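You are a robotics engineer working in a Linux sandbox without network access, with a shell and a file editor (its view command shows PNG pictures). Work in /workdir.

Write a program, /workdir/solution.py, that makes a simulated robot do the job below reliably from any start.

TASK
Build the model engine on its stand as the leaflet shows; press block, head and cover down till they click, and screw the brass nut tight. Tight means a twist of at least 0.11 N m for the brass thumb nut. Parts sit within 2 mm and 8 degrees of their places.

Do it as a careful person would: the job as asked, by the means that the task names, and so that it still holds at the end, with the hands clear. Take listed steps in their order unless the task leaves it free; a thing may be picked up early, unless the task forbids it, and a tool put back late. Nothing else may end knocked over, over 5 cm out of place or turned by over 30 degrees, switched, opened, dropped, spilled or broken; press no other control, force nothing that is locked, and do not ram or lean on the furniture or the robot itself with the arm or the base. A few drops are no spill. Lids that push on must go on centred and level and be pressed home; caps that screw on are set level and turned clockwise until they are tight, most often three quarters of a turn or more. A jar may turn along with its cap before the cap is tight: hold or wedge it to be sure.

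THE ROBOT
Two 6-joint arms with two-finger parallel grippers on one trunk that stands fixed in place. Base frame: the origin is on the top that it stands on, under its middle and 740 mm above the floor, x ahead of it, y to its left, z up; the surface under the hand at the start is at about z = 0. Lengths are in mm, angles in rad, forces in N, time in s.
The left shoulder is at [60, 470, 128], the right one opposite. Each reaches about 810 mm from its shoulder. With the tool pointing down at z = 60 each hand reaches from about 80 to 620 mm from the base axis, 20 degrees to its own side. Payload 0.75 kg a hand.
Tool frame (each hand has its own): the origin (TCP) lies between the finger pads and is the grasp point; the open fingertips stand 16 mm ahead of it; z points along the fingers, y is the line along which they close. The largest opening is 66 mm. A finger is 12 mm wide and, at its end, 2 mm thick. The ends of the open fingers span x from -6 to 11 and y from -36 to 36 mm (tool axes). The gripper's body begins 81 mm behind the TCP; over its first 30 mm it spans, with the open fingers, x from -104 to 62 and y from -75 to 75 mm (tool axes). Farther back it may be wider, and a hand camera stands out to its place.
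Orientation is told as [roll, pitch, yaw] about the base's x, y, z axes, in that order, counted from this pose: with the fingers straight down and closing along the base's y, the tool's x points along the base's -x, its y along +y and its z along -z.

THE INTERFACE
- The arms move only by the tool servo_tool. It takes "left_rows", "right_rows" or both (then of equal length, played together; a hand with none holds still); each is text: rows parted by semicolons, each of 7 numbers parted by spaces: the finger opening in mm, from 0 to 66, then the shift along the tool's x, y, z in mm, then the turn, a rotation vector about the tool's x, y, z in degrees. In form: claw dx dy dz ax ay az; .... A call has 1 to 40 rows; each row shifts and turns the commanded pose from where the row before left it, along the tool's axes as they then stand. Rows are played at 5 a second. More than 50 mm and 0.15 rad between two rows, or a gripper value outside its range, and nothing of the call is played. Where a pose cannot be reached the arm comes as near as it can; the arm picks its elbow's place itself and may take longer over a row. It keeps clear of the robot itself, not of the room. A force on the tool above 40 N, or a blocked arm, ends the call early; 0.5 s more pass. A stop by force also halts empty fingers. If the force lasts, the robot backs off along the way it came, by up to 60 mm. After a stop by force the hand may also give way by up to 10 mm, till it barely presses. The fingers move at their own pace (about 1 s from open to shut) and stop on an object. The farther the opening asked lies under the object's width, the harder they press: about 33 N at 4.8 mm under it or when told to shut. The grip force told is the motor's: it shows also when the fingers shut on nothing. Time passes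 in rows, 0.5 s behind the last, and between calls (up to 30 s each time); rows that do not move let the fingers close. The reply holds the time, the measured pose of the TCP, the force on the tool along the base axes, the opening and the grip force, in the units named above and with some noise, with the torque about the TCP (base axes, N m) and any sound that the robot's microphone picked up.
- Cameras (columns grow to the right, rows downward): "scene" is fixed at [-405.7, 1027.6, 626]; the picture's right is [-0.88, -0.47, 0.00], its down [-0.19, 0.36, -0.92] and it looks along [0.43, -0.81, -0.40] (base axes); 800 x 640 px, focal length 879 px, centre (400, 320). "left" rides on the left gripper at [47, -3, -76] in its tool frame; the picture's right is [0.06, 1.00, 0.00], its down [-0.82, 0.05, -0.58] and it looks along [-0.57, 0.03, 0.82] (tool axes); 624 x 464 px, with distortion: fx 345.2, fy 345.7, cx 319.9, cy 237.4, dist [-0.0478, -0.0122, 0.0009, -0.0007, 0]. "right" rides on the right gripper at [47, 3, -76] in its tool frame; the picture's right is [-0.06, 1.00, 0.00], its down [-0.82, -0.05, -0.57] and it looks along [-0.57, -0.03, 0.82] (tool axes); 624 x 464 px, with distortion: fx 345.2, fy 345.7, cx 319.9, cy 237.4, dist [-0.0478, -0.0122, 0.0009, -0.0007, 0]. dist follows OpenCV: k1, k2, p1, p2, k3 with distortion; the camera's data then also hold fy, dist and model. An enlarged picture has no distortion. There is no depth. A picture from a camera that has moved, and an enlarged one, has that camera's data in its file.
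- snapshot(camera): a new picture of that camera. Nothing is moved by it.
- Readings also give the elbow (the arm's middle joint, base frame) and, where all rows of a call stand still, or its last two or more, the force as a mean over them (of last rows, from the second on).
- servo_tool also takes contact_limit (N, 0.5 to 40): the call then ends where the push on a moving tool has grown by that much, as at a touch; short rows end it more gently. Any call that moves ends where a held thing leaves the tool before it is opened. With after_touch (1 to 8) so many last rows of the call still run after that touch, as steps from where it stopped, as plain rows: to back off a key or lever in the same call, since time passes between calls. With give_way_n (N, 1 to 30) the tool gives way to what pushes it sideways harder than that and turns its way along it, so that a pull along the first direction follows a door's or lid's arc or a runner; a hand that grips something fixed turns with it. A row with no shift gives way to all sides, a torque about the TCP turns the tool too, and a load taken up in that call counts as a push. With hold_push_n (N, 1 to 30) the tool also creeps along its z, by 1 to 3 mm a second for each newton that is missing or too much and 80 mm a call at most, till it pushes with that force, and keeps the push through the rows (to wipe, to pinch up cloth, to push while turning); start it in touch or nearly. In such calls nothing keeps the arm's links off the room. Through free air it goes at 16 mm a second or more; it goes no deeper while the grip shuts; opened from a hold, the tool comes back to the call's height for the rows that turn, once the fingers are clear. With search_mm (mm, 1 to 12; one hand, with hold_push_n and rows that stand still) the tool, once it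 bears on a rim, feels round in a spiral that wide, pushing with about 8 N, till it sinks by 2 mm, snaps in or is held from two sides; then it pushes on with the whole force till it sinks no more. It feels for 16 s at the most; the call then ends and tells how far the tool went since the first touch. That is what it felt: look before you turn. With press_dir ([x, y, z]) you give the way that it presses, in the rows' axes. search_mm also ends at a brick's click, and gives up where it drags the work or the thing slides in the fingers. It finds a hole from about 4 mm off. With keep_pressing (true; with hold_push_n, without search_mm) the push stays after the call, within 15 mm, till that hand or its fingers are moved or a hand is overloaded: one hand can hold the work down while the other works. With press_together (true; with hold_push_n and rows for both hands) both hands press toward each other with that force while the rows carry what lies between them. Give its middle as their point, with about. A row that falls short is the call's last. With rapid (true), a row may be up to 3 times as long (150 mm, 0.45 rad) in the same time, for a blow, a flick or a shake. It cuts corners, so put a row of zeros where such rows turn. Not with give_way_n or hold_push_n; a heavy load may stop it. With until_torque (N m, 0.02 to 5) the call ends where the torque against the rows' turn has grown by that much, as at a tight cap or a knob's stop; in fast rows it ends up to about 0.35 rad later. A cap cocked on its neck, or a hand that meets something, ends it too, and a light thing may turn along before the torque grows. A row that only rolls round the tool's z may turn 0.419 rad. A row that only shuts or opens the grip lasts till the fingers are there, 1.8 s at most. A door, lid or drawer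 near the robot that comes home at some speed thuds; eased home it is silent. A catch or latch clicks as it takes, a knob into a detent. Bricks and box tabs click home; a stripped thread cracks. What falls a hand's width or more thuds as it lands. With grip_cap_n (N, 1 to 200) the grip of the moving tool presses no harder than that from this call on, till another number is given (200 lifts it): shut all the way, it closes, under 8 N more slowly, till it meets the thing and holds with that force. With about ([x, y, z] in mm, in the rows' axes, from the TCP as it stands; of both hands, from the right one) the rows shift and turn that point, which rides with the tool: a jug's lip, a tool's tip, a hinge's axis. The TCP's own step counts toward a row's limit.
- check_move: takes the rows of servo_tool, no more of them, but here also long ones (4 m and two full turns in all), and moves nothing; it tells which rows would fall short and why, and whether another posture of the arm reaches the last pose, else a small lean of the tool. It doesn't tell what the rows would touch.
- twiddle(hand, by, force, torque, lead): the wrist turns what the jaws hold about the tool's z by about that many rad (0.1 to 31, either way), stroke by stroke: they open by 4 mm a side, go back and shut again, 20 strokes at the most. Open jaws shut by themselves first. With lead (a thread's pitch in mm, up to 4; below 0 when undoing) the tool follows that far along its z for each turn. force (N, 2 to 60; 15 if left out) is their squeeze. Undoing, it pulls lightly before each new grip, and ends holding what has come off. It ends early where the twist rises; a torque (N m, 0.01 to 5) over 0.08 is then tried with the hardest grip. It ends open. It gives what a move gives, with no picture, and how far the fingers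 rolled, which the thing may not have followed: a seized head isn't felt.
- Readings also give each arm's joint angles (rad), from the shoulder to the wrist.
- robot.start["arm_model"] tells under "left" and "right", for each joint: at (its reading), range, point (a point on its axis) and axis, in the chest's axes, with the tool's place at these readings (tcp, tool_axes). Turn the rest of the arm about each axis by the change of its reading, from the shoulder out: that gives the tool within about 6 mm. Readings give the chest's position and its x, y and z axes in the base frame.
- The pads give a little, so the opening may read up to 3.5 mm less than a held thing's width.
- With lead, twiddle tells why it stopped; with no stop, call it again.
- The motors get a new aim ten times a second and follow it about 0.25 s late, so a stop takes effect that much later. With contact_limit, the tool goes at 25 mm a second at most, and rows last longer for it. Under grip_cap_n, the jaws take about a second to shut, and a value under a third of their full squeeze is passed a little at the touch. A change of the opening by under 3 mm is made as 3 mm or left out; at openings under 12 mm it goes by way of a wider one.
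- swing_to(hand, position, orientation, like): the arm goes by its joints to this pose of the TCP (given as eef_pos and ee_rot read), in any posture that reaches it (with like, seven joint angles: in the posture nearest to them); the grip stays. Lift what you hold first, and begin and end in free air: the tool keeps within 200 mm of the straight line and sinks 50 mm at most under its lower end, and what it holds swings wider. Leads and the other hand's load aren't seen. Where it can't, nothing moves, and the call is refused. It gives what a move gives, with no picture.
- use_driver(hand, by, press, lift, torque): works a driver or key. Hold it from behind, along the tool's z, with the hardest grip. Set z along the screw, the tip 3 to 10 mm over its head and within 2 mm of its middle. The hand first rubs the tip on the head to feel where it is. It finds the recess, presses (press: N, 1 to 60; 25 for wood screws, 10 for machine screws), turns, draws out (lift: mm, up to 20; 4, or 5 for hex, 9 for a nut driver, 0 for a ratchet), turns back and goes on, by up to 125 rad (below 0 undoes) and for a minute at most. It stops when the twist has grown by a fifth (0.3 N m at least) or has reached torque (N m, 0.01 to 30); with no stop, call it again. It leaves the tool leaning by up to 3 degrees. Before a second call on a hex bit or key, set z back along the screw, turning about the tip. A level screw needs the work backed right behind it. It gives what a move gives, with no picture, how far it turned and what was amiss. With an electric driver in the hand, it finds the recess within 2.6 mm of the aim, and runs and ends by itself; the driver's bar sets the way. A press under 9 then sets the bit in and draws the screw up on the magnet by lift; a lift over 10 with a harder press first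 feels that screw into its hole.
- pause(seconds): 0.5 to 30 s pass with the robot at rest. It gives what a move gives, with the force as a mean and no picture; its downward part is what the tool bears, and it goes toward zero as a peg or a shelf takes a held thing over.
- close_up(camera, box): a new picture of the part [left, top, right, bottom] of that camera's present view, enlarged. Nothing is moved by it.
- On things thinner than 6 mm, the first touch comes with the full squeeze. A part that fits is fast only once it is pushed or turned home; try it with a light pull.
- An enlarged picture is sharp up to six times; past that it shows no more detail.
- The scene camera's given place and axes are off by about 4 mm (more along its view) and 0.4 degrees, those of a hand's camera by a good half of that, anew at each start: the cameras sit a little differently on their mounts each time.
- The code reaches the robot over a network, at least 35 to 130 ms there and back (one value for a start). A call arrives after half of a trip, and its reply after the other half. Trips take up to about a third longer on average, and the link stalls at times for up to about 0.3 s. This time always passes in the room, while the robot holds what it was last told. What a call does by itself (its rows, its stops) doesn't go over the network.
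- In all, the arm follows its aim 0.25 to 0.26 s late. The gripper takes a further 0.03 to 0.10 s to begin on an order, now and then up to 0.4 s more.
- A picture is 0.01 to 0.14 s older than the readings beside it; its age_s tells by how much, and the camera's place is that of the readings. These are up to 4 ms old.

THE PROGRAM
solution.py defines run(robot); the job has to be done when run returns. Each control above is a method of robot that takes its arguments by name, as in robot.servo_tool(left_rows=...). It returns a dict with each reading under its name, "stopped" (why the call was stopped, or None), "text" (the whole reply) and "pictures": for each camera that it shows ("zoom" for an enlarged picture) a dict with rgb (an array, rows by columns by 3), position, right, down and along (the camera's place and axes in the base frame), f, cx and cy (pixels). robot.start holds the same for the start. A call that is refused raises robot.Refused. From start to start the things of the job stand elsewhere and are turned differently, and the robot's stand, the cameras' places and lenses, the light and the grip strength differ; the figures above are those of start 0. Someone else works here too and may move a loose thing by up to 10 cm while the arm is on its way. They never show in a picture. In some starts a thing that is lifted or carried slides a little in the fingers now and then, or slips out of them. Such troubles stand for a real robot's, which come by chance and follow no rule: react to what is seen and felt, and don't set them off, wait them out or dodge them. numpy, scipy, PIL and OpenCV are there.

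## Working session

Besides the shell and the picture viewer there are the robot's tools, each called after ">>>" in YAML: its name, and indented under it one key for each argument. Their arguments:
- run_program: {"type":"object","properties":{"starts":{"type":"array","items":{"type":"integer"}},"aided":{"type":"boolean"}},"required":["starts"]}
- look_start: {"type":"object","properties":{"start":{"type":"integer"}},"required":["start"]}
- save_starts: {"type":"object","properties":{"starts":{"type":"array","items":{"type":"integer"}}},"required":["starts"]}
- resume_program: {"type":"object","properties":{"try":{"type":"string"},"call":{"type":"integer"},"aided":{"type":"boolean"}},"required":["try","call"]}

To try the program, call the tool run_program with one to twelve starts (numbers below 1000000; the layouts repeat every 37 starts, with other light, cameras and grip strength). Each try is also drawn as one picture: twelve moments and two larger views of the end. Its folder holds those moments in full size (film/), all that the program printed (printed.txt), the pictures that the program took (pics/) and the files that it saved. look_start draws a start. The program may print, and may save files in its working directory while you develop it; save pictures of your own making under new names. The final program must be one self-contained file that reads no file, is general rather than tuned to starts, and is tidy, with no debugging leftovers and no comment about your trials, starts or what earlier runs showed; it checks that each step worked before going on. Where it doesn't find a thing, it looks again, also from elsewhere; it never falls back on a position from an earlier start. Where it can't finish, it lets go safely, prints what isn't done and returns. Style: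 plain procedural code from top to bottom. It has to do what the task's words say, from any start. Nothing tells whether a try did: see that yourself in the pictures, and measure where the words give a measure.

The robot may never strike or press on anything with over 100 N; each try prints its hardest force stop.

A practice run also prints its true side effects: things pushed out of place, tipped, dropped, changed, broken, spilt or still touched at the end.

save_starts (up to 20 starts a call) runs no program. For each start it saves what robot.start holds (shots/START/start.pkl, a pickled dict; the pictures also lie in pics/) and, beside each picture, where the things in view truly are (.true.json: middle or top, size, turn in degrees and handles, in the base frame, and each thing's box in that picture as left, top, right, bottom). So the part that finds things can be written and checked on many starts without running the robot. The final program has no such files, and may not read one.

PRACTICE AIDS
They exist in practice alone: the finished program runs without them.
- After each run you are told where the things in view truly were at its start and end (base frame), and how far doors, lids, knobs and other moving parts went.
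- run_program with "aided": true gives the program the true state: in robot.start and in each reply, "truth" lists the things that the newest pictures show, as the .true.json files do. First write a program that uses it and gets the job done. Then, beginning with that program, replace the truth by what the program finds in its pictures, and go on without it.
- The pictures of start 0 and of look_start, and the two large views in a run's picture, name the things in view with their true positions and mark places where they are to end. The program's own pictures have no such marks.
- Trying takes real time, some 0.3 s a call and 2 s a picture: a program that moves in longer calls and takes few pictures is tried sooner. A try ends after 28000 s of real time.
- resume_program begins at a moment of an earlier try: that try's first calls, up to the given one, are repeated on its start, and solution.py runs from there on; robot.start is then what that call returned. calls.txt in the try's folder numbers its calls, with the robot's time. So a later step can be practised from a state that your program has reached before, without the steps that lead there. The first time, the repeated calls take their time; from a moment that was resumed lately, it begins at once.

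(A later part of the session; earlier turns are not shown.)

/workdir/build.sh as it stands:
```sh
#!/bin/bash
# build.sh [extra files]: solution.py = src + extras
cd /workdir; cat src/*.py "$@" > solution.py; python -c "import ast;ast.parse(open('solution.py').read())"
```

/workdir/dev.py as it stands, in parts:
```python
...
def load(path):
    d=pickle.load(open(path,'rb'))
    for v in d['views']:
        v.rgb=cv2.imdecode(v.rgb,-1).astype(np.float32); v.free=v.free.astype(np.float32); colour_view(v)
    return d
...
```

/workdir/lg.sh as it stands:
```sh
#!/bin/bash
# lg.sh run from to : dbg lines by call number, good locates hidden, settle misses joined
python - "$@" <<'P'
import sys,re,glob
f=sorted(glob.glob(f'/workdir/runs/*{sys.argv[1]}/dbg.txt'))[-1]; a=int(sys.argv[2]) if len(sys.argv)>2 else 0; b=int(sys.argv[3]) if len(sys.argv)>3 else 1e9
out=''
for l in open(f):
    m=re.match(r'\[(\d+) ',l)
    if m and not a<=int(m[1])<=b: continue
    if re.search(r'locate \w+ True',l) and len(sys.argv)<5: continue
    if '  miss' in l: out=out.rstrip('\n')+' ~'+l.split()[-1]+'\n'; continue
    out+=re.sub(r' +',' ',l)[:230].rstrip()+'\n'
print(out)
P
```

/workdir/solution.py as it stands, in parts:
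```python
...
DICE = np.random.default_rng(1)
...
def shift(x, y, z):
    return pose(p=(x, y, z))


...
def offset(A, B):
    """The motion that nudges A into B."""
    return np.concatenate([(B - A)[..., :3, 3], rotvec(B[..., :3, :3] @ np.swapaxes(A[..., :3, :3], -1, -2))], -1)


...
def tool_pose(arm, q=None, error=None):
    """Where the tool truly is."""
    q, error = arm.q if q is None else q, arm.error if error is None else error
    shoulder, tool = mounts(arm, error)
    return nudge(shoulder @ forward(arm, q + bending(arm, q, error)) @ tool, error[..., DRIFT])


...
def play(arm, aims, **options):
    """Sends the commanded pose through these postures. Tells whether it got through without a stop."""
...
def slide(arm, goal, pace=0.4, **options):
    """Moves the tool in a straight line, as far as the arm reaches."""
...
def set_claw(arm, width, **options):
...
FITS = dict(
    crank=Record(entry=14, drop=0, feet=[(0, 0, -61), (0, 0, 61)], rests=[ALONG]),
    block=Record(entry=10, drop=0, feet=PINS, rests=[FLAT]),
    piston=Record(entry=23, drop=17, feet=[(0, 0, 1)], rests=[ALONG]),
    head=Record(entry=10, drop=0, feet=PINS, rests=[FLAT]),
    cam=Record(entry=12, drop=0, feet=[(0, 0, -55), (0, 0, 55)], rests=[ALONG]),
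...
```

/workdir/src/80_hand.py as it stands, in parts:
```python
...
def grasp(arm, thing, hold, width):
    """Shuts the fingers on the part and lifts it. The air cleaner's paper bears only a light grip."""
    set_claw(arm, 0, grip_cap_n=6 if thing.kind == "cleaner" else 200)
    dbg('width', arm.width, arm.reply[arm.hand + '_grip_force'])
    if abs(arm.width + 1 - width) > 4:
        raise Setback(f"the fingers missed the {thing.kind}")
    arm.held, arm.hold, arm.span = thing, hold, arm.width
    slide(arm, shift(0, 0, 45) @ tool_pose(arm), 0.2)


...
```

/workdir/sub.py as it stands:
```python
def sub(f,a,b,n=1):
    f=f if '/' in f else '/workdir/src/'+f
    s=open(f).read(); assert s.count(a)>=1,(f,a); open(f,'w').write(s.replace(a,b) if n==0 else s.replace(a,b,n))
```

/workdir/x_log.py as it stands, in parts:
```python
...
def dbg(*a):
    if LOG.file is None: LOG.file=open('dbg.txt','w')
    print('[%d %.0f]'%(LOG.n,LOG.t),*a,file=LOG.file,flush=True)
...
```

```bash
cd /workdir && python - <<'E'
import pickle
f=open('runs/026_start10/log.pkl','rb'); n=926; last=None
while True:
    try: name,k,r=pickle.load(f)
    except EOFError: break
    n+=1
    t=r.get('truth')
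    if t is None: continue
    b=[(*[round(float(x),1) for x in q['centre']],int(q['yaw'])) for q in t if 'boot' in q['name']]
    if b!=last: print(n,name,round(r.get('t',0),1),b,r.get('heard','') or '', round(r.get('left_joint angles',[0]*7)[6],2), r.get('left_width'))
    last=b
print([q for q in t][:2])
E
```

```text
927 start 1312.5 [(248.0, 48.0, 189.0, 169), (248.0, -36.0, 189.0, 87), (248.0, -8.0, 189.0, -169), (248.0, 20.0, 189.0, -26)]  -1.58 66.0
963 servo_tool 1361.4 [(248.0, 47.0, 189.0, 169), (248.0, -37.0, 189.0, 92), (243.0, -13.0, 189.0, 154), (248.0, 20.0, 189.0, -26)]  -1.63 66.0
964 servo_tool 1362.5 [(248.0, 47.0, 189.0, 169), (233.0, -32.0, 193.0, 67), (240.0, -13.0, 189.0, 89), (248.0, 20.0, 189.0, -26)]  -1.63 66.0
965 servo_tool 1364.7 [(244.0, 29.0, 193.0, -88), (227.0, -29.0, 193.0, -100), (224.0, -13.0, 191.0, 55), (229.0, 17.0, 193.0, -131)]  -1.63 66.0
966 servo_tool 1366.1 [(245.0, 26.0, 193.0, -90), (260.0, -309.0, 17.0, -66), (-1005.0, -425.0, -725.0, 165), (231.0, 16.0, 193.0, -132)] thud, thud, thud -1.63 66.0
967 servo_tool 1369.0 [(245.0, 26.0, 193.0, -90), (261.0, -312.0, 17.0, -63), (-1004.0, -447.0, -733.0, -180), (231.0, 16.0, 193.0, -132)]  -1.64 66.0
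988 servo_tool 1399.7 [(245.0, 26.0, 193.0, -82), (261.0, -312.0, 17.0, -63), (-1004.0, -447.0, -733.0, -180), (231.0, 16.0, 193.0, -132)]  1.2 25.0
990 servo_tool 1406.8 [(245.0, 26.0, 193.0, 172), (261.0, -312.0, 17.0, -63), (-1004.0, -447.0, -733.0, -180), (231.0, 16.0, 193.0, -132)]  -1.2 24.7
991 servo_tool 1408.0 [(245.0, 26.0, 193.0, -85), (261.0, -312.0, 17.0, -62), (-1004.0, -447.0, -733.0, -180), (231.0, 16.0, 193.0, -132)]  -1.2 35.8
993 servo_tool 1412.5 [(245.0, 26.0, 193.0, -164), (261.0, -312.0, 17.0, -62), (-1004.0, -447.0, -733.0, -180), (231.0, 16.0, 193.0, -132)]  1.2 25.4
994 servo_tool 1413.4 [(245.0, 26.0, 193.0, -162), (261.0, -312.0, 17.0, -62), (-1004.0, -447.0, -733.0, -180), (231.0, 16.0, 193.0, -132)]  1.2 25.4
995 servo_tool 1419.6 [(245.0, 26.0, 193.0, -134), (261.0, -312.0, 17.0, -62), (-1004.0, -447.0, -733.0, -180), (232.0, 16.0, 193.0, -132)]  -1.19 25.4
996 servo_tool 1420.7 [(245.0, 26.0, 193.0, -85), (261.0, -312.0, 17.0, -62), (-1004.0, -447.0, -733.0, -180), (231.0, 16.0, 193.0, -131)]  -1.2 36.5
999 servo_tool 1426.4 [(245.0, 26.0, 193.0, -74), (261.0, -312.0, 17.0, -62), (-1004.0, -447.0, -733.0, -180), (232.0, 16.0, 193.0, -131)]  1.2 25.2
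1000 servo_tool 1427.4 [(245.0, 26.0, 193.0, -73), (261.0, -312.0, 17.0, -62), (-1004.0, -447.0, -733.0, -180), (232.0, 16.0, 193.0, -131)]  1.2 25.2
1001 servo_tool 1432.2 [(245.0, 26.0, 193.0, -99), (261.0, -312.0, 17.0, -62), (-1004.0, -447.0, -733.0, -180), (232.0, 16.0, 193.0, -131)]  -1.2 24.7
1002 servo_tool 1433.3 [(245.0, 26.0, 193.0, -85), (261.0, -312.0, 17.0, -62), (-1004.0, -447.0, -733.0, -180), (232.0, 16.0, 193.0, -131)]  -1.2 35.8
1004 servo_tool 1437.9 [(245.0, 27.0, 193.0, -68), (261.0, -312.0, 17.0, -62), (-1004.0, -447.0, -733.0, -180), (232.0, 16.0, 193.0, -131)]  1.19 25.7
1005 servo_tool 1438.8 [(245.0, 27.0, 193.0, -120), (261.0, -312.0, 17.0, -62), (-1004.0, -447.0, -733.0, -180), (232.0, 16.0, 193.0, -131)]  1.19 25.7
1006 servo_tool 1443.8 [(245.0, 27.0, 193.0, -2), (261.0, -312.0, 17.0, -62), (-1004.0, -447.0, -733.0, -180), (232.0, 16.0, 193.0, -131)]  -1.2 25.7
1007 servo_tool 1445.0 [(245.0, 27.0, 193.0, 0), (261.0, -312.0, 17.0, -62), (-1004.0, -447.0, -733.0, -180), (232.0, 16.0, 193.0, -131)]  -1.21 35.5
1010 servo_tool 1450.5 [(246.0, 27.0, 193.0, -94), (261.0, -312.0, 17.0, -62), (-1004.0, -447.0, -733.0, -180), (232.0, 16.0, 193.0, -131)]  1.19 24.7
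1012 servo_tool 1456.3 [(246.0, 27.0, 193.0, -92), (261.0, -312.0, 17.0, -62), (-1004.0, -447.0, -733.0, -180), (232.0, 16.0, 193.0, -131)]  -1.2 24.7
1013 servo_tool 1457.5 [(246.0, 27.0, 193.0, -88), (261.0, -312.0, 17.0, -62), (-1004.0, -447.0, -733.0, -180), (232.0, 16.0, 193.0, -131)]  -1.21 35.8
1015 servo_tool 1461.8 [(246.0, 26.0, 193.0, -147), (261.0, -312.0, 17.0, -62), (-1004.0, -447.0, -733.0, -180), (232.0, 16.0, 193.0, -131)]  1.19 25.7
1016 servo_tool 1462.8 [(246.0, 26.0, 193.0, -167), (261.0, -312.0, 17.0, -62), (-1004.0, -447.0, -733.0, -180), (232.0, 16.0, 193.0, -131)]  1.19 25.7
1017 servo_tool 1469.9 [(246.0, 26.0, 193.0, 142), (261.0, -312.0, 17.0, -62), (-1004.0, -447.0, -733.0, -180), (232.0, 16.0, 193.0, -131)]  -1.2 25.7
1018 servo_tool 1471.1 [(246.0, 26.0, 193.0, 10), (261.0, -312.0, 17.0, -62), (-1004.0, -447.0, -733.0, -180), (232.0, 16.0, 193.0, -131)]  -1.2 35.5
1021 servo_tool 1476.4 [(246.0, 26.0, 193.0, -77), (261.0, -312.0, 17.0, -62), (-1004.0, -447.0, -733.0, -180), (232.0, 16.0, 193.0, -131)]  1.19 24.7
1022 servo_tool 1477.3 [(246.0, 26.0, 193.0, -73), (261.0, -312.0, 17.0, -62), (-1004.0, -447.0, -733.0, -180), (232.0, 16.0, 193.0, -131)]  1.19 24.7
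1023 servo_tool 1485.1 [(246.0, 26.0, 193.0, -111), (261.0, -312.0, 17.0, -62), (-1004.0, -447.0, -733.0, -180), (232.0, 16.0, 193.0, -131)]  -1.2 24.7
1024 servo_tool 1486.3 [(246.0, 26.0, 193.0, 71), (261.0, -312.0, 17.0, -62), (-1004.0, -447.0, -733.0, -180), (232.0, 16.0, 193.0, -131)]  -1.2 35.8
1026 servo_tool 1490.6 [(246.0, 26.0, 193.0, -91), (261.0, -312.0, 17.0, -62), (-1004.0, -447.0, -733.0, -180), (232.0, 15.0, 193.0, -131)]  1.19 25.4
1027 servo_tool 1491.5 [(246.0, 26.0, 193.0, -88), (261.0, -312.0, 17.0, -62), (-1004.0, -447.0, -733.0, -180), (232.0, 15.0, 193.0, -131)]  1.19 25.4
1028 servo_tool 1496.9 [(246.0, 26.0, 193.0, -76), (261.0, -312.0, 17.0, -62), (-1004.0, -447.0, -733.0, -180), (232.0, 16.0, 193.0, -131)]  -1.2 25.7
1029 servo_tool 1498.1 [(246.0, 26.0, 193.0, -88), (261.0, -312.0, 17.0, -62), (-1004.0, -447.0, -733.0, -180), (232.0, 15.0, 193.0, -131)]  -1.2 35.5
1032 servo_tool 1503.5 [(246.0, 26.0, 193.0, -87), (261.0, -312.0, 17.0, -62), (-1004.0, -447.0, -733.0, -180), (232.0, 15.0, 193.0, -131)]  1.19 24.7
1034 servo_tool 1509.5 [(245.0, 27.0, 193.0, -80), (261.0, -312.0, 17.0, -62), (-1004.0, -447.0, -733.0, -180), (232.0, 15.0, 193.0, -131)]  -1.21 24.7
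1035 servo_tool 1510.6 [(246.0, 27.0, 193.0, -88), (261.0, -312.0, 17.0, -62), (-1004.0, -447.0, -733.0, -180), (232.0, 15.0, 193.0, -131)]  -1.21 35.8
1037 servo_tool 1515.2 [(246.0, 26.0, 193.0, -87), (261.0, -312.0, 17.0, -62), (-1004.0, -447.0, -733.0, -180), (232.0, 15.0, 193.0, -131)]  1.19 25.7
1039 servo_tool 1522.8 [(246.0, 26.0, 193.0, -81), (261.0, -312.0, 17.0, -62), (-1004.0, -447.0, -733.0, -180), (232.0, 15.0, 193.0, -131)]  -1.21 24.7
1040 servo_tool 1524.4 [(246.0, 26.0, 193.0, -87), (261.0, -312.0, 17.0, -62), (-1004.0, -447.0, -733.0, -180), (232.0, 15.0, 193.0, -131)]  -1.21 35.8
1042 servo_tool 1528.9 [(246.0, 26.0, 193.0, 90), (261.0, -312.0, 17.0, -62), (-1004.0, -447.0, -733.0, -180), (232.0, 15.0, 193.0, -131)]  1.19 25.4
1043 servo_tool 1529.9 [(246.0, 26.0, 193.0, 91), (261.0, -312.0, 17.0, -62), (-1004.0, -447.0, -733.0, -180), (232.0, 15.0, 193.0, -131)]  1.19 25.4
1044 servo_tool 1537.3 [(246.0, 26.0, 193.0, 92), (261.0, -312.0, 17.0, -62), (-1004.0, -447.0, -733.0, -180), (232.0, 15.0, 193.0, -131)]  -1.21 25.4
1045 servo_tool 1538.4 [(246.0, 26.0, 193.0, 90), (261.0, -312.0, 17.0, -62), (-1004.0, -447.0, -733.0, -180), (232.0, 15.0, 193.0, -131)]  -1.21 35.5
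1048 servo_tool 1544.0 [(246.0, 26.0, 193.0, 88), (261.0, -312.0, 17.0, -62), (-1004.0, -447.0, -733.0, -180), (232.0, 15.0, 193.0, -131)]  1.18 24.7
1050 servo_tool 1550.8 [(246.0, 26.0, 193.0, 87), (261.0, -313.0, 17.0, -62), (-1004.0, -447.0, -733.0, -180), (232.0, 15.0, 193.0, -131)]  -1.2 24.7
1051 servo_tool 1552.0 [(246.0, 26.0, 193.0, 90), (261.0, -313.0, 17.0, -62), (-1004.0, -447.0, -733.0, -180), (232.0, 15.0, 193.0, -131)]  -1.21 35.8
1053 servo_tool 1556.5 [(246.0, 26.0, 193.0, 92), (261.0, -313.0, 17.0, -62), (-1004.0, -447.0, -733.0, -180), (232.0, 15.0, 193.0, -131)]  1.19 25.4
1055 servo_tool 1562.1 [(246.0, 26.0, 193.0, 90), (261.0, -313.0, 17.0, -62), (-1004.0, -447.0, -733.0, -180), (232.0, 15.0, 193.0, -131)]  -1.21 25.2
1058 servo_tool 1568.0 [(245.0, 26.0, 194.0, 78), (261.0, -313.0, 17.0, -62), (-1004.0, -447.0, -733.0, -180), (231.0, 15.0, 193.0, -131)]  1.19 24.7
1060 servo_tool 1576.5 [(246.0, 26.0, 193.0, 85), (261.0, -313.0, 17.0, -62), (-1004.0, -447.0, -733.0, -180), (232.0, 15.0, 193.0, -131)]  -1.21 24.7
1061 servo_tool 1577.8 [(246.0, 26.0, 193.0, 90), (261.0, -313.0, 17.0, -62), (-1004.0, -447.0, -733.0, -180), (232.0, 15.0, 193.0, -131)]  -1.21 35.8
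1063 servo_tool 1582.3 [(246.0, 26.0, 193.0, 82), (261.0, -313.0, 17.0, -62), (-1004.0, -447.0, -733.0, -180), (232.0, 15.0, 193.0, -131)]  1.18 25.4
1064 servo_tool 1583.3 [(246.0, 26.0, 193.0, 83), (261.0, -313.0, 17.0, -62), (-1004.0, -447.0, -733.0, -180), (232.0, 15.0, 193.0, -131)]  1.18 25.4
1065 servo_tool 1590.6 [(246.0, 26.0, 193.0, 87), (261.0, -313.0, 17.0, -62), (-1004.0, -447.0, -733.0, -180), (232.0, 14.0, 193.0, -131)]  -1.21 25.4
1066 servo_tool 1591.8 [(246.0, 26.0, 193.0, 90), (261.0, -313.0, 17.0, -62), (-1004.0, -447.0, -733.0, -180), (232.0, 14.0, 193.0, -131)]  -1.21 36.5
1069 servo_tool 1597.5 [(246.0, 26.0, 193.0, 88), (261.0, -313.0, 17.0, -62), (-1004.0, -447.0, -733.0, -180), (232.0, 14.0, 193.0, -131)]  1.18 24.7
1071 servo_tool 1605.0 [(246.0, 26.0, 193.0, 84), (261.0, -313.0, 17.0, -62), (-1004.0, -447.0, -733.0, -180), (232.0, 14.0, 193.0, -131)]  -1.22 24.7
1072 servo_tool 1606.2 [(246.0, 26.0, 193.0, 90), (261.0, -313.0, 17.0, -62), (-1004.0, -447.0, -733.0, -180), (232.0, 14.0, 193.0, -131)]  -1.22 35.8
1074 servo_tool 1610.7 [(246.0, 26.0, 193.0, 89), (261.0, -313.0, 17.0, -62), (-1004.0, -447.0, -733.0, -180), (232.0, 14.0, 193.0, -131)]  1.18 25.7
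1075 servo_tool 1611.7 [(246.0, 26.0, 193.0, 87), (261.0, -313.0, 17.0, -62), (-1004.0, -447.0, -733.0, -180), (232.0, 14.0, 193.0, -131)]  1.18 25.7
1076 servo_tool 1615.5 [(246.0, 26.0, 193.0, 86), (261.0, -313.0, 17.0, -62), (-1004.0, -447.0, -733.0, -180), (232.0, 14.0, 193.0, -131)]  0.24 24.7
1077 servo_tool 1616.6 [(246.0, 26.0, 193.0, 90), (261.0, -313.0, 17.0, -62), (-1004.0, -447.0, -733.0, -180), (232.0, 14.0, 193.0, -131)]  0.24 35.8
1080 servo_tool 1620.7 [(246.0, 26.0, 193.0, 91), (261.0, -313.0, 17.0, -62), (-1004.0, -447.0, -733.0, -180), (232.0, 14.0, 193.0, -132)]  0.52 24.7
1081 servo_tool 1621.7 [(246.0, 26.0, 193.0, 90), (261.0, -313.0, 17.0, -62), (-1004.0, -447.0, -733.0, -180), (232.0, 14.0, 193.0, -132)]  0.52 24.7
1082 servo_tool 1622.4 [(247.0, 26.0, 193.0, 91), (261.0, -313.0, 17.0, -62), (-1004.0, -447.0, -733.0, -180), (232.0, 14.0, 193.0, -132)]  0.52 24.7
1083 servo_tool 1623.2 [(246.0, 26.0, 193.0, 89), (261.0, -313.0, 17.0, -62), (-1004.0, -447.0, -733.0, -180), (232.0, 14.0, 193.0, -132)]  0.51 24.7
1084 servo_tool 1624.0 [(246.0, 26.0, 193.0, 88), (261.0, -313.0, 17.0, -62), (-1004.0, -447.0, -733.0, -180), (232.0, 14.0, 193.0, -132)]  0.5 24.7
1085 servo_tool 1624.7 [(246.0, 26.0, 193.0, 87), (261.0, -313.0, 17.0, -62), (-1004.0, -447.0, -733.0, -180), (232.0, 14.0, 193.0, -132)]  0.48 24.7
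1086 servo_tool 1625.5 [(247.0, 26.0, 193.0, 91), (261.0, -313.0, 17.0, -62), (-1004.0, -447.0, -733.0, -180), (232.0, 14.0, 193.0, -132)]  0.47 24.7
1087 servo_tool 1626.3 [(246.0, 26.0, 193.0, 88), (261.0, -313.0, 17.0, -62), (-1004.0, -447.0, -733.0, -180), (232.0, 14.0, 193.0, -131)]  0.47 24.7
1088 servo_tool 1627.4 [(247.0, 26.0, 193.0, 90), (261.0, -313.0, 17.0, -62), (-1004.0, -447.0, -733.0, -180), (232.0, 14.0, 193.0, -132)]  0.48 29.8
[{'name': 'crankshaft', 'centre': [249.0, 6.0, 68.0], 'size': [152.0, 44.0, 44.0], 'yaw': -90.0, 'tilt': 0, 'foot_top_z': [46.0, 90.0]}, {'name': 'camshaft', 'centre': [235.0, -3.0, 167.0], 'size': [135.0, 22.0, 22.0], 'yaw': -90.0, 'tilt': 0, 'foot_top_z': [156.0, 178.0]}]
```

View /workdir/runs/026_start10/film.png

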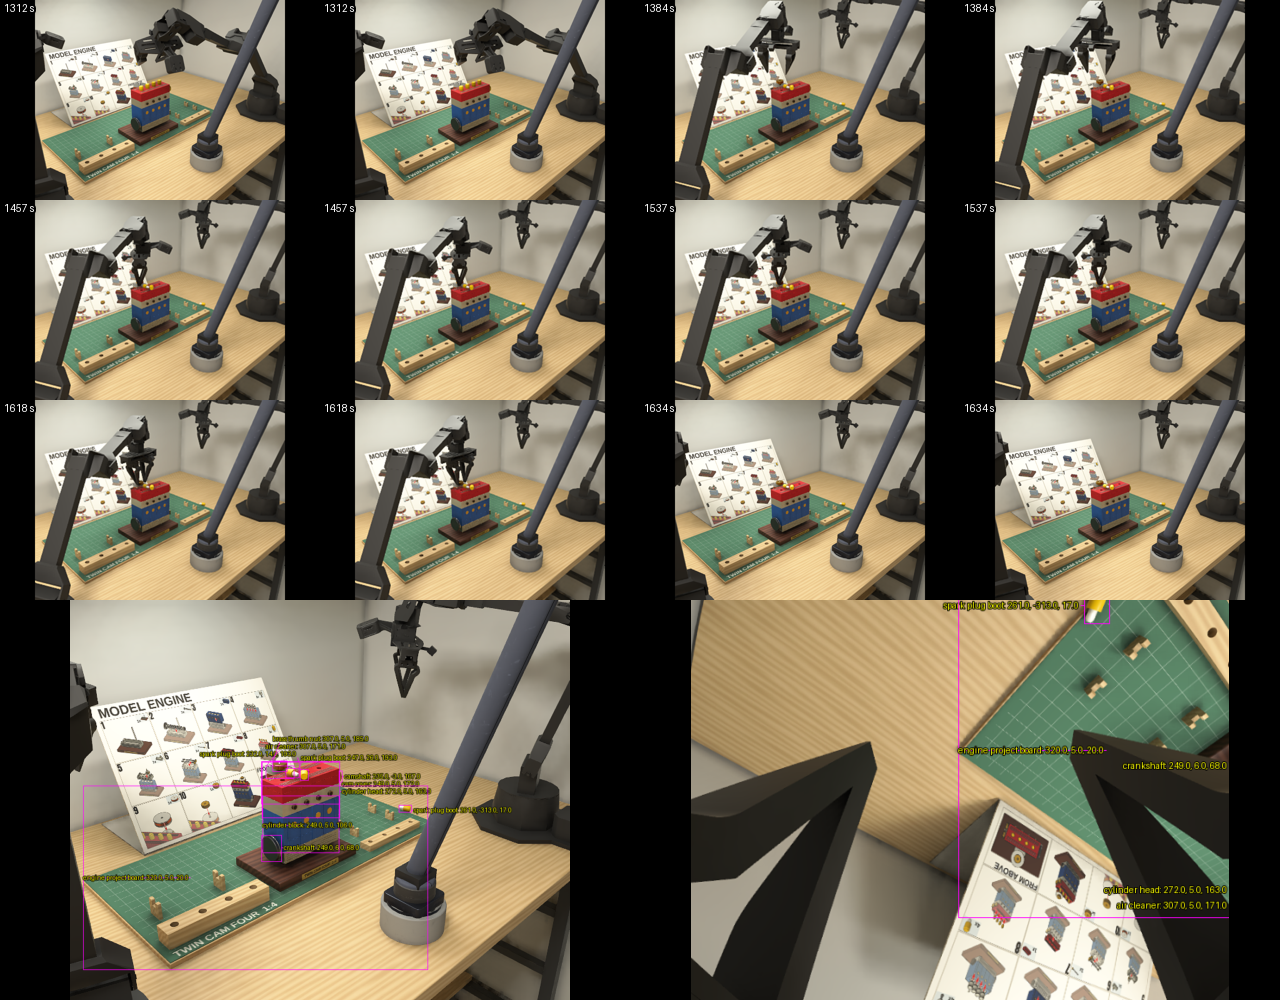

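```bash
cd /workdir && ./lg.sh 026_start10 0 972; python - <<'E'
import pickle
f=open('runs/026_start10/log.pkl','rb'); n=926; last=None
while True:
    try: name,k,r=pickle.load(f)
    except EOFError: break
    n+=1
    if 953<=n<=967 and name=='servo_tool':
        print(n,r['right_eef_pos'],r['right_ee_rot'],r['right_width'],r['right_ft_force'],[(q['name'][:6],q['centre'],q['tilt']) for q in r['truth'] if 'nut' in q['name'] or 'stand' in q['name']])
E
ls runs/026_start10 | head -40; ls runs/026_start10/pics | head -30
```

```text
[927 1312] === STEP nut
[933 1320] examine nut [ 0.79 0.63 82.42 1. ] [72.68 35.17 6.37] [-0.05 0.09 -0.25]
[933 1320] PLAN nut 4.5 right 26 [-0.17 -0.09 -0.98] True
[936 1328] refit nut 1 0.77 39 [ 0.22 -0.15 0.68 -0.19 2.02 0.27] ~1.13 ~1.68 ~0.86
[940 1335] take [-0.85 0.23 -0.03 -4.32 -1.02 0.16]
[942 1337] width 24.2 32.9
[943 1340] put 0.9648142185327193
[949 1346] refit nut 2 0.54 50 [ 0.89 -0.08 -0.76 11.91 -11.88 1.16]
[954 1350] refit nut 2 0.63 58 [-0.11 0.06 0.53 -4.52 3.21 0. ] ~2.88 ~1.14 ~1.30 ~0.77 ~0.75 ~0.97 ~0.79 ~0.52
[962 1360] down 6.0 [-0.69 0.21 6.57 -6.16 -4.37 2.62] 5.1
[963 1361] down -2.0 [-0.21 0.24 0.11 -0.52 2.85 2.21] 6.8

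955 [301.7, 6.9, 219.0] [-0.037, 0.25, -1.545] 24.2 [5.4, 11.0, 2.7] [('brass ', [305.0, 6.0, 203.0], 1), ('engine', [263.0, 6.0, 76.0], 0)]
956 [301.8, 7.1, 219.2] [-0.035, 0.252, -1.544] 24.2 [8.7, 14.0, 4.3] [('brass ', [306.0, 6.0, 203.0], 1), ('engine', [263.0, 6.0, 76.0], 0)]
957 [301.6, 7.0, 214.5] [-0.038, 0.248, -1.546] 24.2 [10.3, 17.4, 6.2] [('brass ', [306.0, 6.0, 199.0], 1), ('engine', [263.0, 6.0, 76.0], 0)]
958 [301.3, 6.5, 214.6] [-0.038, 0.246, -1.546] 24.2 [3.3, 6.3, -2.7] [('brass ', [305.0, 5.0, 199.0], 1), ('engine', [263.0, 6.0, 76.0], 0)]
959 [301.1, 6.2, 214.9] [-0.04, 0.244, -1.546] 24.2 [-0.1, 1.0, -4.2] [('brass ', [305.0, 5.0, 199.0], 1), ('engine', [263.0, 6.0, 76.0], 0)]
960 [301.2, 6.4, 216.7] [-0.042, 0.25, -1.546] 24.2 [-1.7, -1.1, -6.3] [('brass ', [305.0, 5.0, 201.0], 0), ('engine', [263.0, 6.0, 76.0], 0)]
961 [301.5, 6.3, 215.8] [-0.042, 0.25, -1.545] 24.2 [-0.5, 1.5, -4.5] [('brass ', [305.0, 5.0, 200.0], 0), ('engine', [263.0, 6.0, 76.0], 0)]
962 [302.1, 7.1, 211.6] [-0.042, 0.25, -1.545] 24.2 [8.7, 15.3, 5.1] [('brass ', [306.0, 6.0, 196.0], 0), ('engine', [263.0, 6.0, 76.0], 0)]
963 [302.2, 6.6, 205.2] [-0.036, 0.257, -1.546] 24.2 [10.8, 17.0, 6.8] [('brass ', [306.0, 6.0, 189.0], 0), ('engine', [263.0, 6.0, 76.0], 0)]
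964 [302.2, 6.6, 205.1] [-0.035, 0.258, -1.546] 29.3 [8.7, 14.2, 4.7] [('brass ', [306.0, 5.0, 189.0], 0), ('engine', [263.0, 6.0, 76.0], 0)]
965 [303.3, -2.4, 244.0] [-0.031, 0.26, -1.539] 29.3 [-8.6, -14.4, -7.8] [('brass ', [305.0, 6.0, 189.0], 0), ('engine', [262.0, 6.0, 76.0], 0)]
966 [303.5, -2.4, 244.1] [-0.033, 0.26, -1.539] 66.0 [-4.6, -7.6, -3.8] [('brass ', [305.0, 6.0, 189.0], 0), ('engine', [262.0, 6.0, 76.0], 0)]
967 [303.7, -2.3, 244.0] [-0.033, 0.26, -1.539] 66.0 [-4.9, -6.8, -3.2] [('brass ', [305.0, 6.0, 189.0], 0), ('engine', [262.0, 6.0, 76.0], 0)]
c0933_find_nut.pkl
c0936_reach_for_nut.pkl
c0949_check_hold_nut.pkl
c0954_check_hold_nut.pkl
c0973_engine.pkl
c0973_inspect_nut.pkl
calls.txt
dbg.txt
film
film.png
log.pkl
pics
printed.txt
s0933_0_ex_nut.jpg
s0933_1_ex_nut.jpg
s0936_0_fit_nut.jpg
s0949_0_fit_nut.jpg
s0949_1_fit_nut.jpg
s0954_0_fit_nut.jpg
s0954_1_fit_nut.jpg
s0973_0_fit_nut.jpg
s0973_1_fit_nut.jpg
solution.py
state1091.pkl
state927.pkl
1004_right.json
1004_right.png
1005_zoom.json
1005_zoom.png
1006_left.json
1006_left.png
1007_zoom.json
1007_zoom.png
1009_right.json
1009_right.png
1010_zoom.json
1010_zoom.png
1011_left.json
1011_left.png
1012_zoom.json
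1012_zoom.png
1027_right.json
1027_right.png
1028_zoom.json
1028_zoom.png
1030_right.json
1030_right.png
1031_zoom.json
1031_zoom.png
1035_left.json
1035_left.png
985_zoom.json
985_zoom.png
987_right.json
987_right.png
```

```bash
cd /workdir && cat > bt.py <<'E'
import pickle,sys
def go(run,n0,count):
    f=open(f'runs/{run}/log.pkl','rb'); n=n0-1; last=None; c=0; prev=None
    while c<count:
        try: name,k,r=pickle.load(f)
        except EOFError: break
        n+=1
        t=r.get('truth')
        if t is None: continue
        b=[(*[int(x) for x in q['centre']],q['tilt']) for q in t if 'boot' in q['name']]
        line=(n,name,round(r.get('t',0),1),b,r.get('heard','') or '', r.get('left_width'),r.get('right_width'),[(q['name'][:5],*[int(x) for x in q['centre']],q['tilt'],int(q['yaw'])) for q in t if 'nut' in q['name'] or 'cover' in q['name']])
        if last and len(b)==len(last) and max(abs(x-y) for p,q in zip(b,last) for x,y in zip(p,q))>2:
            if c==0: print(*prev)
            print(*line); c+=1
        last=b; prev=line
for run in sys.argv[1:]: print(run); go(run,927,4)
E
python bt.py 026_start10 022_start10 023_start10 024_start10 025_start10 021_start10 2>&1 | cut -c1-260
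```

```text
026_start10
962 servo_tool 1359.6 [(248, 48, 189, 0), (248, -36, 189, 0), (248, -8, 189, 0), (248, 20, 189, 0)]  66.0 24.2 [('cam c', 248, 6, 172, 0, -90), ('brass', 306, 6, 196, 0, -12)]
963 servo_tool 1361.4 [(248, 47, 189, 0), (248, -37, 189, 0), (243, -13, 189, 1), (248, 20, 189, 0)]  66.0 24.2 [('cam c', 248, 6, 172, 0, -90), ('brass', 306, 6, 189, 0, -12)]
964 servo_tool 1362.5 [(248, 47, 189, 0), (233, -32, 193, 90), (240, -13, 189, 4), (248, 20, 189, 0)]  66.0 29.3 [('cam c', 248, 6, 172, 0, -90), ('brass', 306, 5, 189, 0, -12)]
965 servo_tool 1364.7 [(244, 29, 193, 90), (227, -29, 193, 92), (224, -13, 191, 6), (229, 17, 193, 90)]  66.0 29.3 [('cam c', 247, 6, 172, 0, -90), ('brass', 305, 6, 189, 0, -12)]
966 servo_tool 1366.1 [(245, 26, 193, 90), (260, -309, 17, 90), (-1005, -425, -725, 111), (231, 16, 193, 90)] thud, thud, thud 66.0 66.0 [('cam c', 247, 6, 172, 0, -90), ('brass', 305, 6, 189, 0, -12)]
022_start10
1090 servo_tool 1712.7 [(255, 48, 189, 0), (255, -36, 189, 0), (255, -8, 189, 0), (255, 20, 189, 0)]  24.7 66.0 [('cam c', 255, 6, 172, 0, -91), ('brass', 313, 5, 185, 0, -95)]
1091 servo_tool 1720.0 [(275, 53, 189, 0), (263, -30, 189, 0), (267, 0, 194, 20), (271, 25, 189, 0)]  0.0 66.0 [('cam c', 269, 12, 172, 0, -98), ('brass', 327, 3, 185, 0, -102)]
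1092 servo_tool 1721.5 [(275, 54, 189, 0), (263, -30, 189, 0), (267, -3, 189, 6), (272, 25, 189, 0)]  35.8 66.0 [('cam c', 269, 12, 172, 0, -98), ('brass', 327, 3, 185, 0, -103)]
1093 servo_tool 1724.5 [(275, 53, 189, 0), (263, -30, 189, 0), (267, -3, 189, 0), (272, 25, 189, 0)]  36.0 66.0 [('cam c', 269, 12, 172, 0, -98), ('brass', 327, 3, 185, 0, -103)]
1168 servo_tool 1785.8 [(335, 135, 23, 45), (126, -112, 16, 32), (264, -3, 193, 17), (269, 26, 189, 0)] thud, thud 6.0 66.0 [('cam c', 267, 12, 172, 0, -98), ('brass', 325, 4, 185, 0, -103)]
023_start10
978 snapshot 0 [(249, 47, 189, 0), (248, -36, 189, 0), (248, -8, 189, 0), (248, 20, 189, 0)]  None None [('cam c', 248, 5, 172, 0, -90), ('brass', 306, 5, 189, 0, -41)]
979 twiddle 1415.4 [(249, 48, 189, 0), (241, -205, 17, 90), (248, -8, 189, 0), (249, 20, 189, 0)] thud, thud 24.7 66.0 [('cam c', 249, 6, 172, 0, -90), ('brass', 307, 6, 189, 0, 168)]
1145 servo_tool 1902.2 [(248, 48, 189, 0), (241, -205, 17, 90), (131, -19, 16, 43), (228, 23, 193, 92)] thud 65.8 66.0 [('cam c', 248, 6, 172, 0, -90), ('brass', 306, 6, 189, 0, -131)]
1146 swing_to 1903.0 [(248, 48, 189, 0), (241, -205, 17, 90), (108, -47, 7, 90), (228, 23, 193, 92)]  65.8 66.0 [('cam c', 248, 6, 172, 0, -90), ('brass', 306, 6, 189, 0, -131)]
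024_start10
025_start10
021_start10
Traceback (most recent call last):
  File "/workdir/bt.py", line 16, in <module>
    for run in sys.argv[1:]: print(run); go(run,927,4)
                                         ~~^^^^^^^^^^^
  File "/workdir/bt.py", line 3, in go
    f=open(f'runs/{run}/log.pkl','rb'); n=n0-1; last=None; c=0; prev=None
FileNotFoundError: [Errno 2] No such file or directory: 'runs/021_start10/log.pkl'
```

```bash
cd /workdir && cat > x_exp.py <<'E'
_let_go=let_go
def let_go(arm):
    tool=tool_pose(arm); arm.held=None; last=[None]
    def st(tag):
        T=LOG.robot.truth
        b=[(*map(int,t['centre']),int(t['yaw']),t['tilt']) for t in T if 'boot' in t['name']]
        if b!=last[0] or tag.startswith('down'): dbg(tag,offset(tool,tool_pose(arm))[:3],b if b!=last[0] else '',[(*map(int,t['centre']),int(t['yaw'])) for t in T if 'nut' in t['name'] or 'stand' in t['name']])
        last[0]=b
        if sum(x[4]>30 for x in b)>2: raise KeyError
    st('first')
    for k in range(30):
        set_claw(arm,30); st('open')
        play(arm,[arm.aim]*3); st('still')
        set_claw(arm,0,grip_cap_n=200); st('shut')
        slide(arm,shift(0,0,7)@tool,.06,free=False); st('up')
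        slide(arm,shift(*DICE.normal(0,.4,2),-2-(k>15)*3)@tool,.06,free=False); st('down%d'%k)
    raise KeyError
E
./build.sh x_log.py x_try.py x_exp.py; echo "UNTIL=''; RESUME='/workdir/runs/020_start10/state927.pkl'" >> solution.py
```

```text
(no output)
```

>>> resume_program:
  try: "020_start10"
  call: 927
  aided: true

```text
start 10: the program ran to its end; ended at 1415 s after 76 calls; force stops 0; side effects: motor nut is still touched; picture: runs/027_start10/film.png
truly, at the start (base frame, mm): crankshaft middle [285.0, 223.0, 34.0], turned -90.0 degrees; piston middle [212.0, 327.0, 23.0], turned -114.0 degrees; piston middle [212.0, 242.0, 36.0], turned -90.0 degrees; piston middle [162.0, 119.0, 23.0], turned -4.0 degrees; piston middle [455.0, 246.0, 22.0], turned -141.0 degrees; camshaft middle [258.0, -208.0, 25.0], turned -90.0 degrees; camshaft middle [308.0, -208.0, 25.0], turned -90.0 degrees; spark plug boot middle [353.0, -188.0, 23.0], turned -142.0 degrees; spark plug boot middle [474.0, -298.0, 13.0], turned 30.0 degrees; spark plug boot middle [225.0, -202.0, 23.0], turned -122.0 degrees; spark plug boot middle [212.0, -312.0, 23.0], turned 96.0 degrees; air cleaner middle [382.0, -275.0, 17.0], turned 169.0 degrees; cylinder block middle [390.0, 223.0, 48.0], turned -90.0 degrees; cylinder head middle [411.0, 45.0, 39.0], turned -90.0 degrees; cam cover middle [420.0, -135.0, 24.0], turned -90.0 degrees; brass thumb nut middle [355.0, -68.0, 17.0], turned 9.0 degrees
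truly, at the end (base frame, mm): crankshaft middle [250.0, 5.0, 68.0], turned -90.0 degrees; camshaft middle [236.0, -2.0, 167.0], turned -90.0 degrees; camshaft middle [263.0, -3.0, 167.0], turned -90.0 degrees; spark plug boot middle [102.0, -84.0, 7.0], turned 135.0 degrees; spark plug boot middle [249.0, -37.0, 189.0], turned 89.0 degrees; spark plug boot middle [87.0, -1.0, 16.0], turned 146.0 degrees; spark plug boot middle [250.0, 24.0, 194.0], turned -33.0 degrees; air cleaner middle [307.0, 5.0, 171.0], turned -90.0 degrees; cylinder block middle [250.0, 5.0, 106.0], turned -90.0 degrees; cylinder head middle [272.0, 5.0, 163.0], turned -90.0 degrees; cam cover middle [250.0, 5.0, 172.0], turned -90.0 degrees; brass thumb nut middle [307.0, 4.0, 194.0], turned -55.0 degrees; engine stand middle [265.0, 5.0, 76.0], turned -90.0 degrees; engine project board middle [320.0, 5.0, 20.0], turned -90.0 degrees; engine leaflet middle [588.0, -12.0, 133.0], turned -90.0 degrees
CRASH
```

```bash
cd /workdir && ./lg.sh 027_start10 950 | head -70 | cut -c1-220
```

```text
[954 1350] refit nut 2 0.54 54 [-0.08 0.07 0.46 -5.82 3.03 -0.76] ~2.04 ~1.27 ~1.29 ~0.96 ~0.68 ~0.92 ~0.40
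[961 1359] down 6.0 [-0.36 0.47 6.14 -1.77 -5.46 2.72] 5.2
[962 1360] down -2.0 [-0.15 0.42 -0.27 -3.34 -5.45 -2.6 ] 6.2
[962 1360] first [0. 0. 0.] [(208, 50, 179, 103, 120), (250, -37, 193, 90, 15), (248, -8, 189, -169, 0), (248, 19, 189, -34, 0)] [(306, 5, 189, -50), (263, 6, 76, -90)]
[963 1362] open [ 1.63 -0.87 0.34] [(72, -53, 7, 135, 90), (248, -37, 189, 89, 0), (248, -8, 189, -169, 0), (248, 19, 189, -34, 0)] [(306, 5, 189, -50), (263, 6, 76, -90)]
[964 1362] still [ 1.63 -0.87 0.54] [(102, -83, 7, 135, 90), (248, -37, 189, 89, 0), (248, -8, 189, -169, 0), (248, 19, 189, -34, 0)] [(306, 5, 189, -50), (263, 6, 76, -90)]
[966 1365] shut [1.51 0.21 0.72] [(102, -84, 7, 135, 90), (248, -37, 189, 89, 0), (248, -8, 189, 180, 0), (248, 19, 189, -34, 0)] [(306, 5, 190, -50), (263, 6, 76, -90)]
[968 1368] down0 [0.79 0.49 0.56] [(102, -84, 7, 135, 90), (248, -36, 189, 89, 0), (248, -8, 189, 180, 0), (248, 19, 189, -33, 0)] [(306, 6, 189, -50), (263, 6, 76, -90)]
[969 1369] open [ 0.48 0.57 -0.06] [(102, -84, 7, 135, 90), (248, -37, 189, 89, 0), (248, -8, 189, 180, 0), (248, 19, 189, -33, 0)] [(306, 6, 189, -49), (263, 6, 76, -90)]
[974 1376] down1 [-0.01 0.6 -0.29] [(102, -84, 7, 135, 90), (249, -36, 189, 90, 0), (249, -8, 189, -180, 0), (249, 19, 189, -32, 0)] [(307, 6, 189, -49), (263, 6, 76, -90)]
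[978 1381] shut [-0.3 0.48 -0.8 ] [(102, -84, 7, 135, 90), (249, -36, 189, 90, 0), (249, -8, 189, -180, 0), (248, 19, 189, -28, 0)] [(306, 6, 189, -49), (263, 6, 76, -90)]
[980 1384] down2 [-0.61 0.52 1.72] [(307, 6, 192, -49), (263, 6, 76, -90)]
[986 1392] down3 [-0.52 0.49 1.23] [(102, -84, 7, 135, 90), (249, -36, 189, 90, 0), (249, -8, 189, 180, 0), (249, 19, 189, -28, 0)] [(307, 6, 189, -54), (264, 6, 76, -90)]
[991 1398] up [0.8 0.64 4.22] [(102, -84, 7, 135, 90), (249, -37, 189, 89, 0), (249, -9, 189, 179, 0), (249, 19, 189, -29, 0)] [(307, 5, 193, -54), (264, 5, 76, -90)]
[992 1400] down4 [0.29 0.91 0.91] [(102, -84, 7, 135, 90), (249, -37, 189, 90, 0), (249, -9, 189, 180, 0), (249, 19, 189, -29, 0)] [(307, 5, 190, -54), (264, 5, 76, -90)]
[993 1402] open [-0.22 0.38 0.04] [(102, -84, 7, 135, 90), (249, -36, 189, 90, 0), (249, -9, 189, 180, 0), (249, 19, 189, -29, 0)] [(307, 5, 189, -54), (264, 5, 76, -90)]
[996 1405] shut [0.18 0.58 0.63] [(102, -84, 7, 135, 90), (249, -37, 189, 90, 0), (249, -9, 189, 179, 0), (249, 19, 189, -29, 0)] [(307, 5, 190, -54), (264, 5, 76, -90)]
[997 1407] up [0.87 1.06 8.68] [(102, -84, 7, 135, 90), (249, -37, 189, 89, 0), (249, -9, 189, 179, 0), (249, 19, 189, -29, 0)] [(307, 4, 198, -54), (264, 5, 76, -90)]
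[998 1409] down5 [-0.13 1.37 -0.05] [(102, -84, 7, 135, 90), (249, -36, 189, 90, 0), (249, -9, 189, 180, 0), (249, 19, 189, -29, 0)] [(307, 5, 189, -54), (264, 5, 76, -90)]
[999 1410] open [ 0.5 0.2 -0.39] [(102, -84, 7, 135, 90), (249, -37, 189, 90, 0), (249, -9, 189, 180, 0), (249, 19, 189, -29, 0)] [(307, 5, 189, -54), (264, 5, 76, -90)]
[1003 1414] up [1.4 1.33 3.84] [(102, -84, 7, 135, 90), (249, -37, 189, 89, 0), (115, -3, 24, 17, 130), (250, 24, 194, -33, 36)] [(307, 4, 194, -55), (265, 5, 76, -90)]
[1003 1414] CRASH Traceback (most recent call last):
 File "solution.py", line 1918, in run
 try: _run(Logged(robot))
 ~~~~^^^^^^^^^^^^^^^
 File "solution.py", line 1856, in run
 if not fit_part(arms, kind, seat):
 ~~~~~~~~^^^^^^^^^^^^^^^^^^
 File "solution.py", line 1896, in fit_part
 r=_fit_part(arms,kind,seat)
 File "solution.py", line 1847, in fit_part
 bring(arms, kind, seat)
 ~~~~~^^^^^^^^^^^^^^^^^^
 File "solution.py", line 1822, in bring
 put(way.arm, shift(0, 0, FITS[kind].drop) @ goal, FITS[kind].entry - FITS[kind].drop)
 ~~~^^^^^^^^^^^^^^^^^^^^^^^^^^^^^^^^^^^^^^^^^^^^^^^^^^^^^^^^^^^^^^^^^^^^^^^^^^^^^^^^^^
 File "solution.py", line 1641, in put
 return let_go(arm)
 File "solution.py", line 1937, in let_go
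 slide(arm,shift(0,0,7)@tool,.06,free=False); st('up')
 ~~^^^^^^
 File "solution.py", line 1931, in st
 if sum(x[4]>30 for x in b)>2: raise KeyError
 ^^^^^^^^^^^^^^
KeyError

[1003 1414] END cpu 10
```

```bash
cd /workdir
sed -i 's/grip_cap_n=200); st/grip_cap_n=7); st/' x_exp.py && python - <<'E'
from sub import sub
sub('src/80_hand.py','grip_cap_n=6 if thing.kind == "cleaner" else 200','grip_cap_n=6 if thing.kind in ("cleaner", "nut") else 200')
sub('x_exp.py',"if b!=last[0] or tag.startswith('down'): dbg(tag,offset(tool,tool_pose(arm))[:3],b if b!=last[0] else ''","big=not last[0] or len(b)!=len(last[0]) or (abs((np.array(b)-last[0]+180)%360-180)>2).any()\n        if big or tag.startswith('down'): dbg(tag,offset(tool,tool_pose(arm))[:3],b if big else ''")
E
./build.sh x_log.py x_try.py x_exp.py; echo "UNTIL=''; RESUME='/workdir/runs/020_start10/state927.pkl'" >> solution.py
```

```text
Traceback (most recent call last):
  File "<stdin>", line 3, in <module>
  File "/workdir/sub.py", line 3, in sub
    s=open(f).read(); assert s.count(a)>=1,(f,a); open(f,'w').write(s.replace(a,b) if n==0 else s.replace(a,b,n))
      ~~~~^^^
FileNotFoundError: [Errno 2] No such file or directory: '/workdir/src/x_exp.py'
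```

>>> resume_program:
  try: "020_start10"
  call: 927
  aided: true

```text
start 10: the program ran to its end; ended at 1363 s after 38 calls; force stops 0; side effects: motor plug on the floor; motor nut is still touched; picture: runs/028_start10/film.png
truly, at the start (base frame, mm): crankshaft middle [285.0, 223.0, 34.0], turned -90.0 degrees; piston middle [212.0, 327.0, 23.0], turned -114.0 degrees; piston middle [212.0, 242.0, 36.0], turned -90.0 degrees; piston middle [162.0, 119.0, 23.0], turned -4.0 degrees; piston middle [455.0, 246.0, 22.0], turned -141.0 degrees; camshaft middle [258.0, -208.0, 25.0], turned -90.0 degrees; camshaft middle [308.0, -208.0, 25.0], turned -90.0 degrees; spark plug boot middle [353.0, -188.0, 23.0], turned -142.0 degrees; spark plug boot middle [474.0, -298.0, 13.0], turned 30.0 degrees; spark plug boot middle [225.0, -202.0, 23.0], turned -122.0 degrees; spark plug boot middle [212.0, -312.0, 23.0], turned 96.0 degrees; air cleaner middle [382.0, -275.0, 17.0], turned 169.0 degrees; cylinder block middle [390.0, 223.0, 48.0], turned -90.0 degrees; cylinder head middle [411.0, 45.0, 39.0], turned -90.0 degrees; cam cover middle [420.0, -135.0, 24.0], turned -90.0 degrees; brass thumb nut middle [355.0, -68.0, 17.0], turned 9.0 degrees
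truly, at the end (base frame, mm): crankshaft middle [248.0, 6.0, 68.0], turned -90.0 degrees; camshaft middle [234.0, -2.0, 167.0], turned -90.0 degrees; spark plug boot middle [69.0, 86.0, 147.0], turned 113.0 degrees; spark plug boot middle [239.0, -51.0, 194.0], turned 142.0 degrees; spark plug boot middle [248.0, -8.0, 189.0], turned -169.0 degrees; spark plug boot middle [240.0, 29.0, 194.0], turned 3.0 degrees; air cleaner middle [306.0, 5.0, 171.0], turned -89.0 degrees; cylinder block middle [248.0, 6.0, 106.0], turned -90.0 degrees; cylinder head middle [271.0, 6.0, 163.0], turned -90.0 degrees; cam cover middle [248.0, 6.0, 172.0], turned -90.0 degrees; brass thumb nut middle [306.0, 6.0, 191.0], turned -7.0 degrees; engine stand middle [263.0, 6.0, 76.0], turned -90.0 degrees; engine project board middle [320.0, 5.0, 20.0], turned -90.0 degrees; engine leaflet middle [588.0, -12.0, 133.0], turned -90.0 degrees
CRASH
```

```bash
cd /workdir && ./lg.sh 028_start10 940 | grep '^\[' | head -60 | cut -c1-200
```

```text
[943 1336] take [-0.17 0.47 0.78 -4.59 -1.9 1.84]
[945 1340] width 25.0 6.2
[946 1342] put 1.035774515685563
[952 1349] refit nut 2 0.52 40 [ 0.88 0.09 -0.92 6.88 4.26 0.82]
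[957 1352] refit nut 2 0.58 44 [ 0.13 -0.08 0.16 -1.71 7.77 -0.16] ~2.31 ~1.93 ~1.24 ~1.33 ~1.16 ~0.88 ~0.68
[964 1361] down 6.0 [-0.37 0.69 7.88 8.24 8.65 2.36] 8.5
[965 1362] down -2.0 [-0.25 0.33 0.77 5.55 8.41 0.39] 5.4
[965 1362] first [0. 0. 0.] [(97, 75, 167, -178, 96), (239, -50, 194, 141, 80), (248, -8, 189, -169, 0), (241, 28, 194, 1, 85)] [(306, 6, 191, -7), (263, 6, 76, -90)]
[965 1362] CRASH Traceback (most recent call last):
[965 1362] END cpu 6
```

```bash
cd /workdir
cat > x_exp.py <<'E'
FITS['nut'].drop=11; FITS['nut'].entry=15
def let_go(arm):
    tool=tool_pose(arm); arm.held=None; last=[None]
    def st(tag):
        T=LOG.robot.truth
        b=[(*map(int,t['centre']),int(t['yaw']),t['tilt']) if t['centre'][2]==189 else (0,)*5 for t in T if 'boot' in t['name']]
        big=not last[0] or len(b)!=len(last[0]) or (abs((np.array(b)-last[0]+180)%360-180)>2).any()
        if big or tag[:2] in('up','op'): dbg(tag,offset(tool,tool_pose(arm))[:3],b if big else '',[(*map(int,t['centre']),int(t['yaw'])) for t in T if 'nut' in t['name'] or 'stand' in t['name']],arm.reply.get('heard') or '')
        last[0]=b
        if sum(x[2]==0 for x in b)>3: raise KeyError
    st('first')
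    for k in range(16):
        set_claw(arm,31); st('open')
        slide(arm,shift(0,0,-4)@tool,.06,free=False); st('down')
        set_claw(arm,0,grip_cap_n=7); st('shut')
        slide(arm,shift(*DICE.normal(0,.3,2),1)@tool,.06,free=False); st('up%d'%k)
    raise KeyError
E
./build.sh x_log.py x_try.py x_exp.py; echo "UNTIL=''; RESUME='/workdir/runs/020_start10/state927.pkl'" >> solution.py
```

```text
(no output)
```

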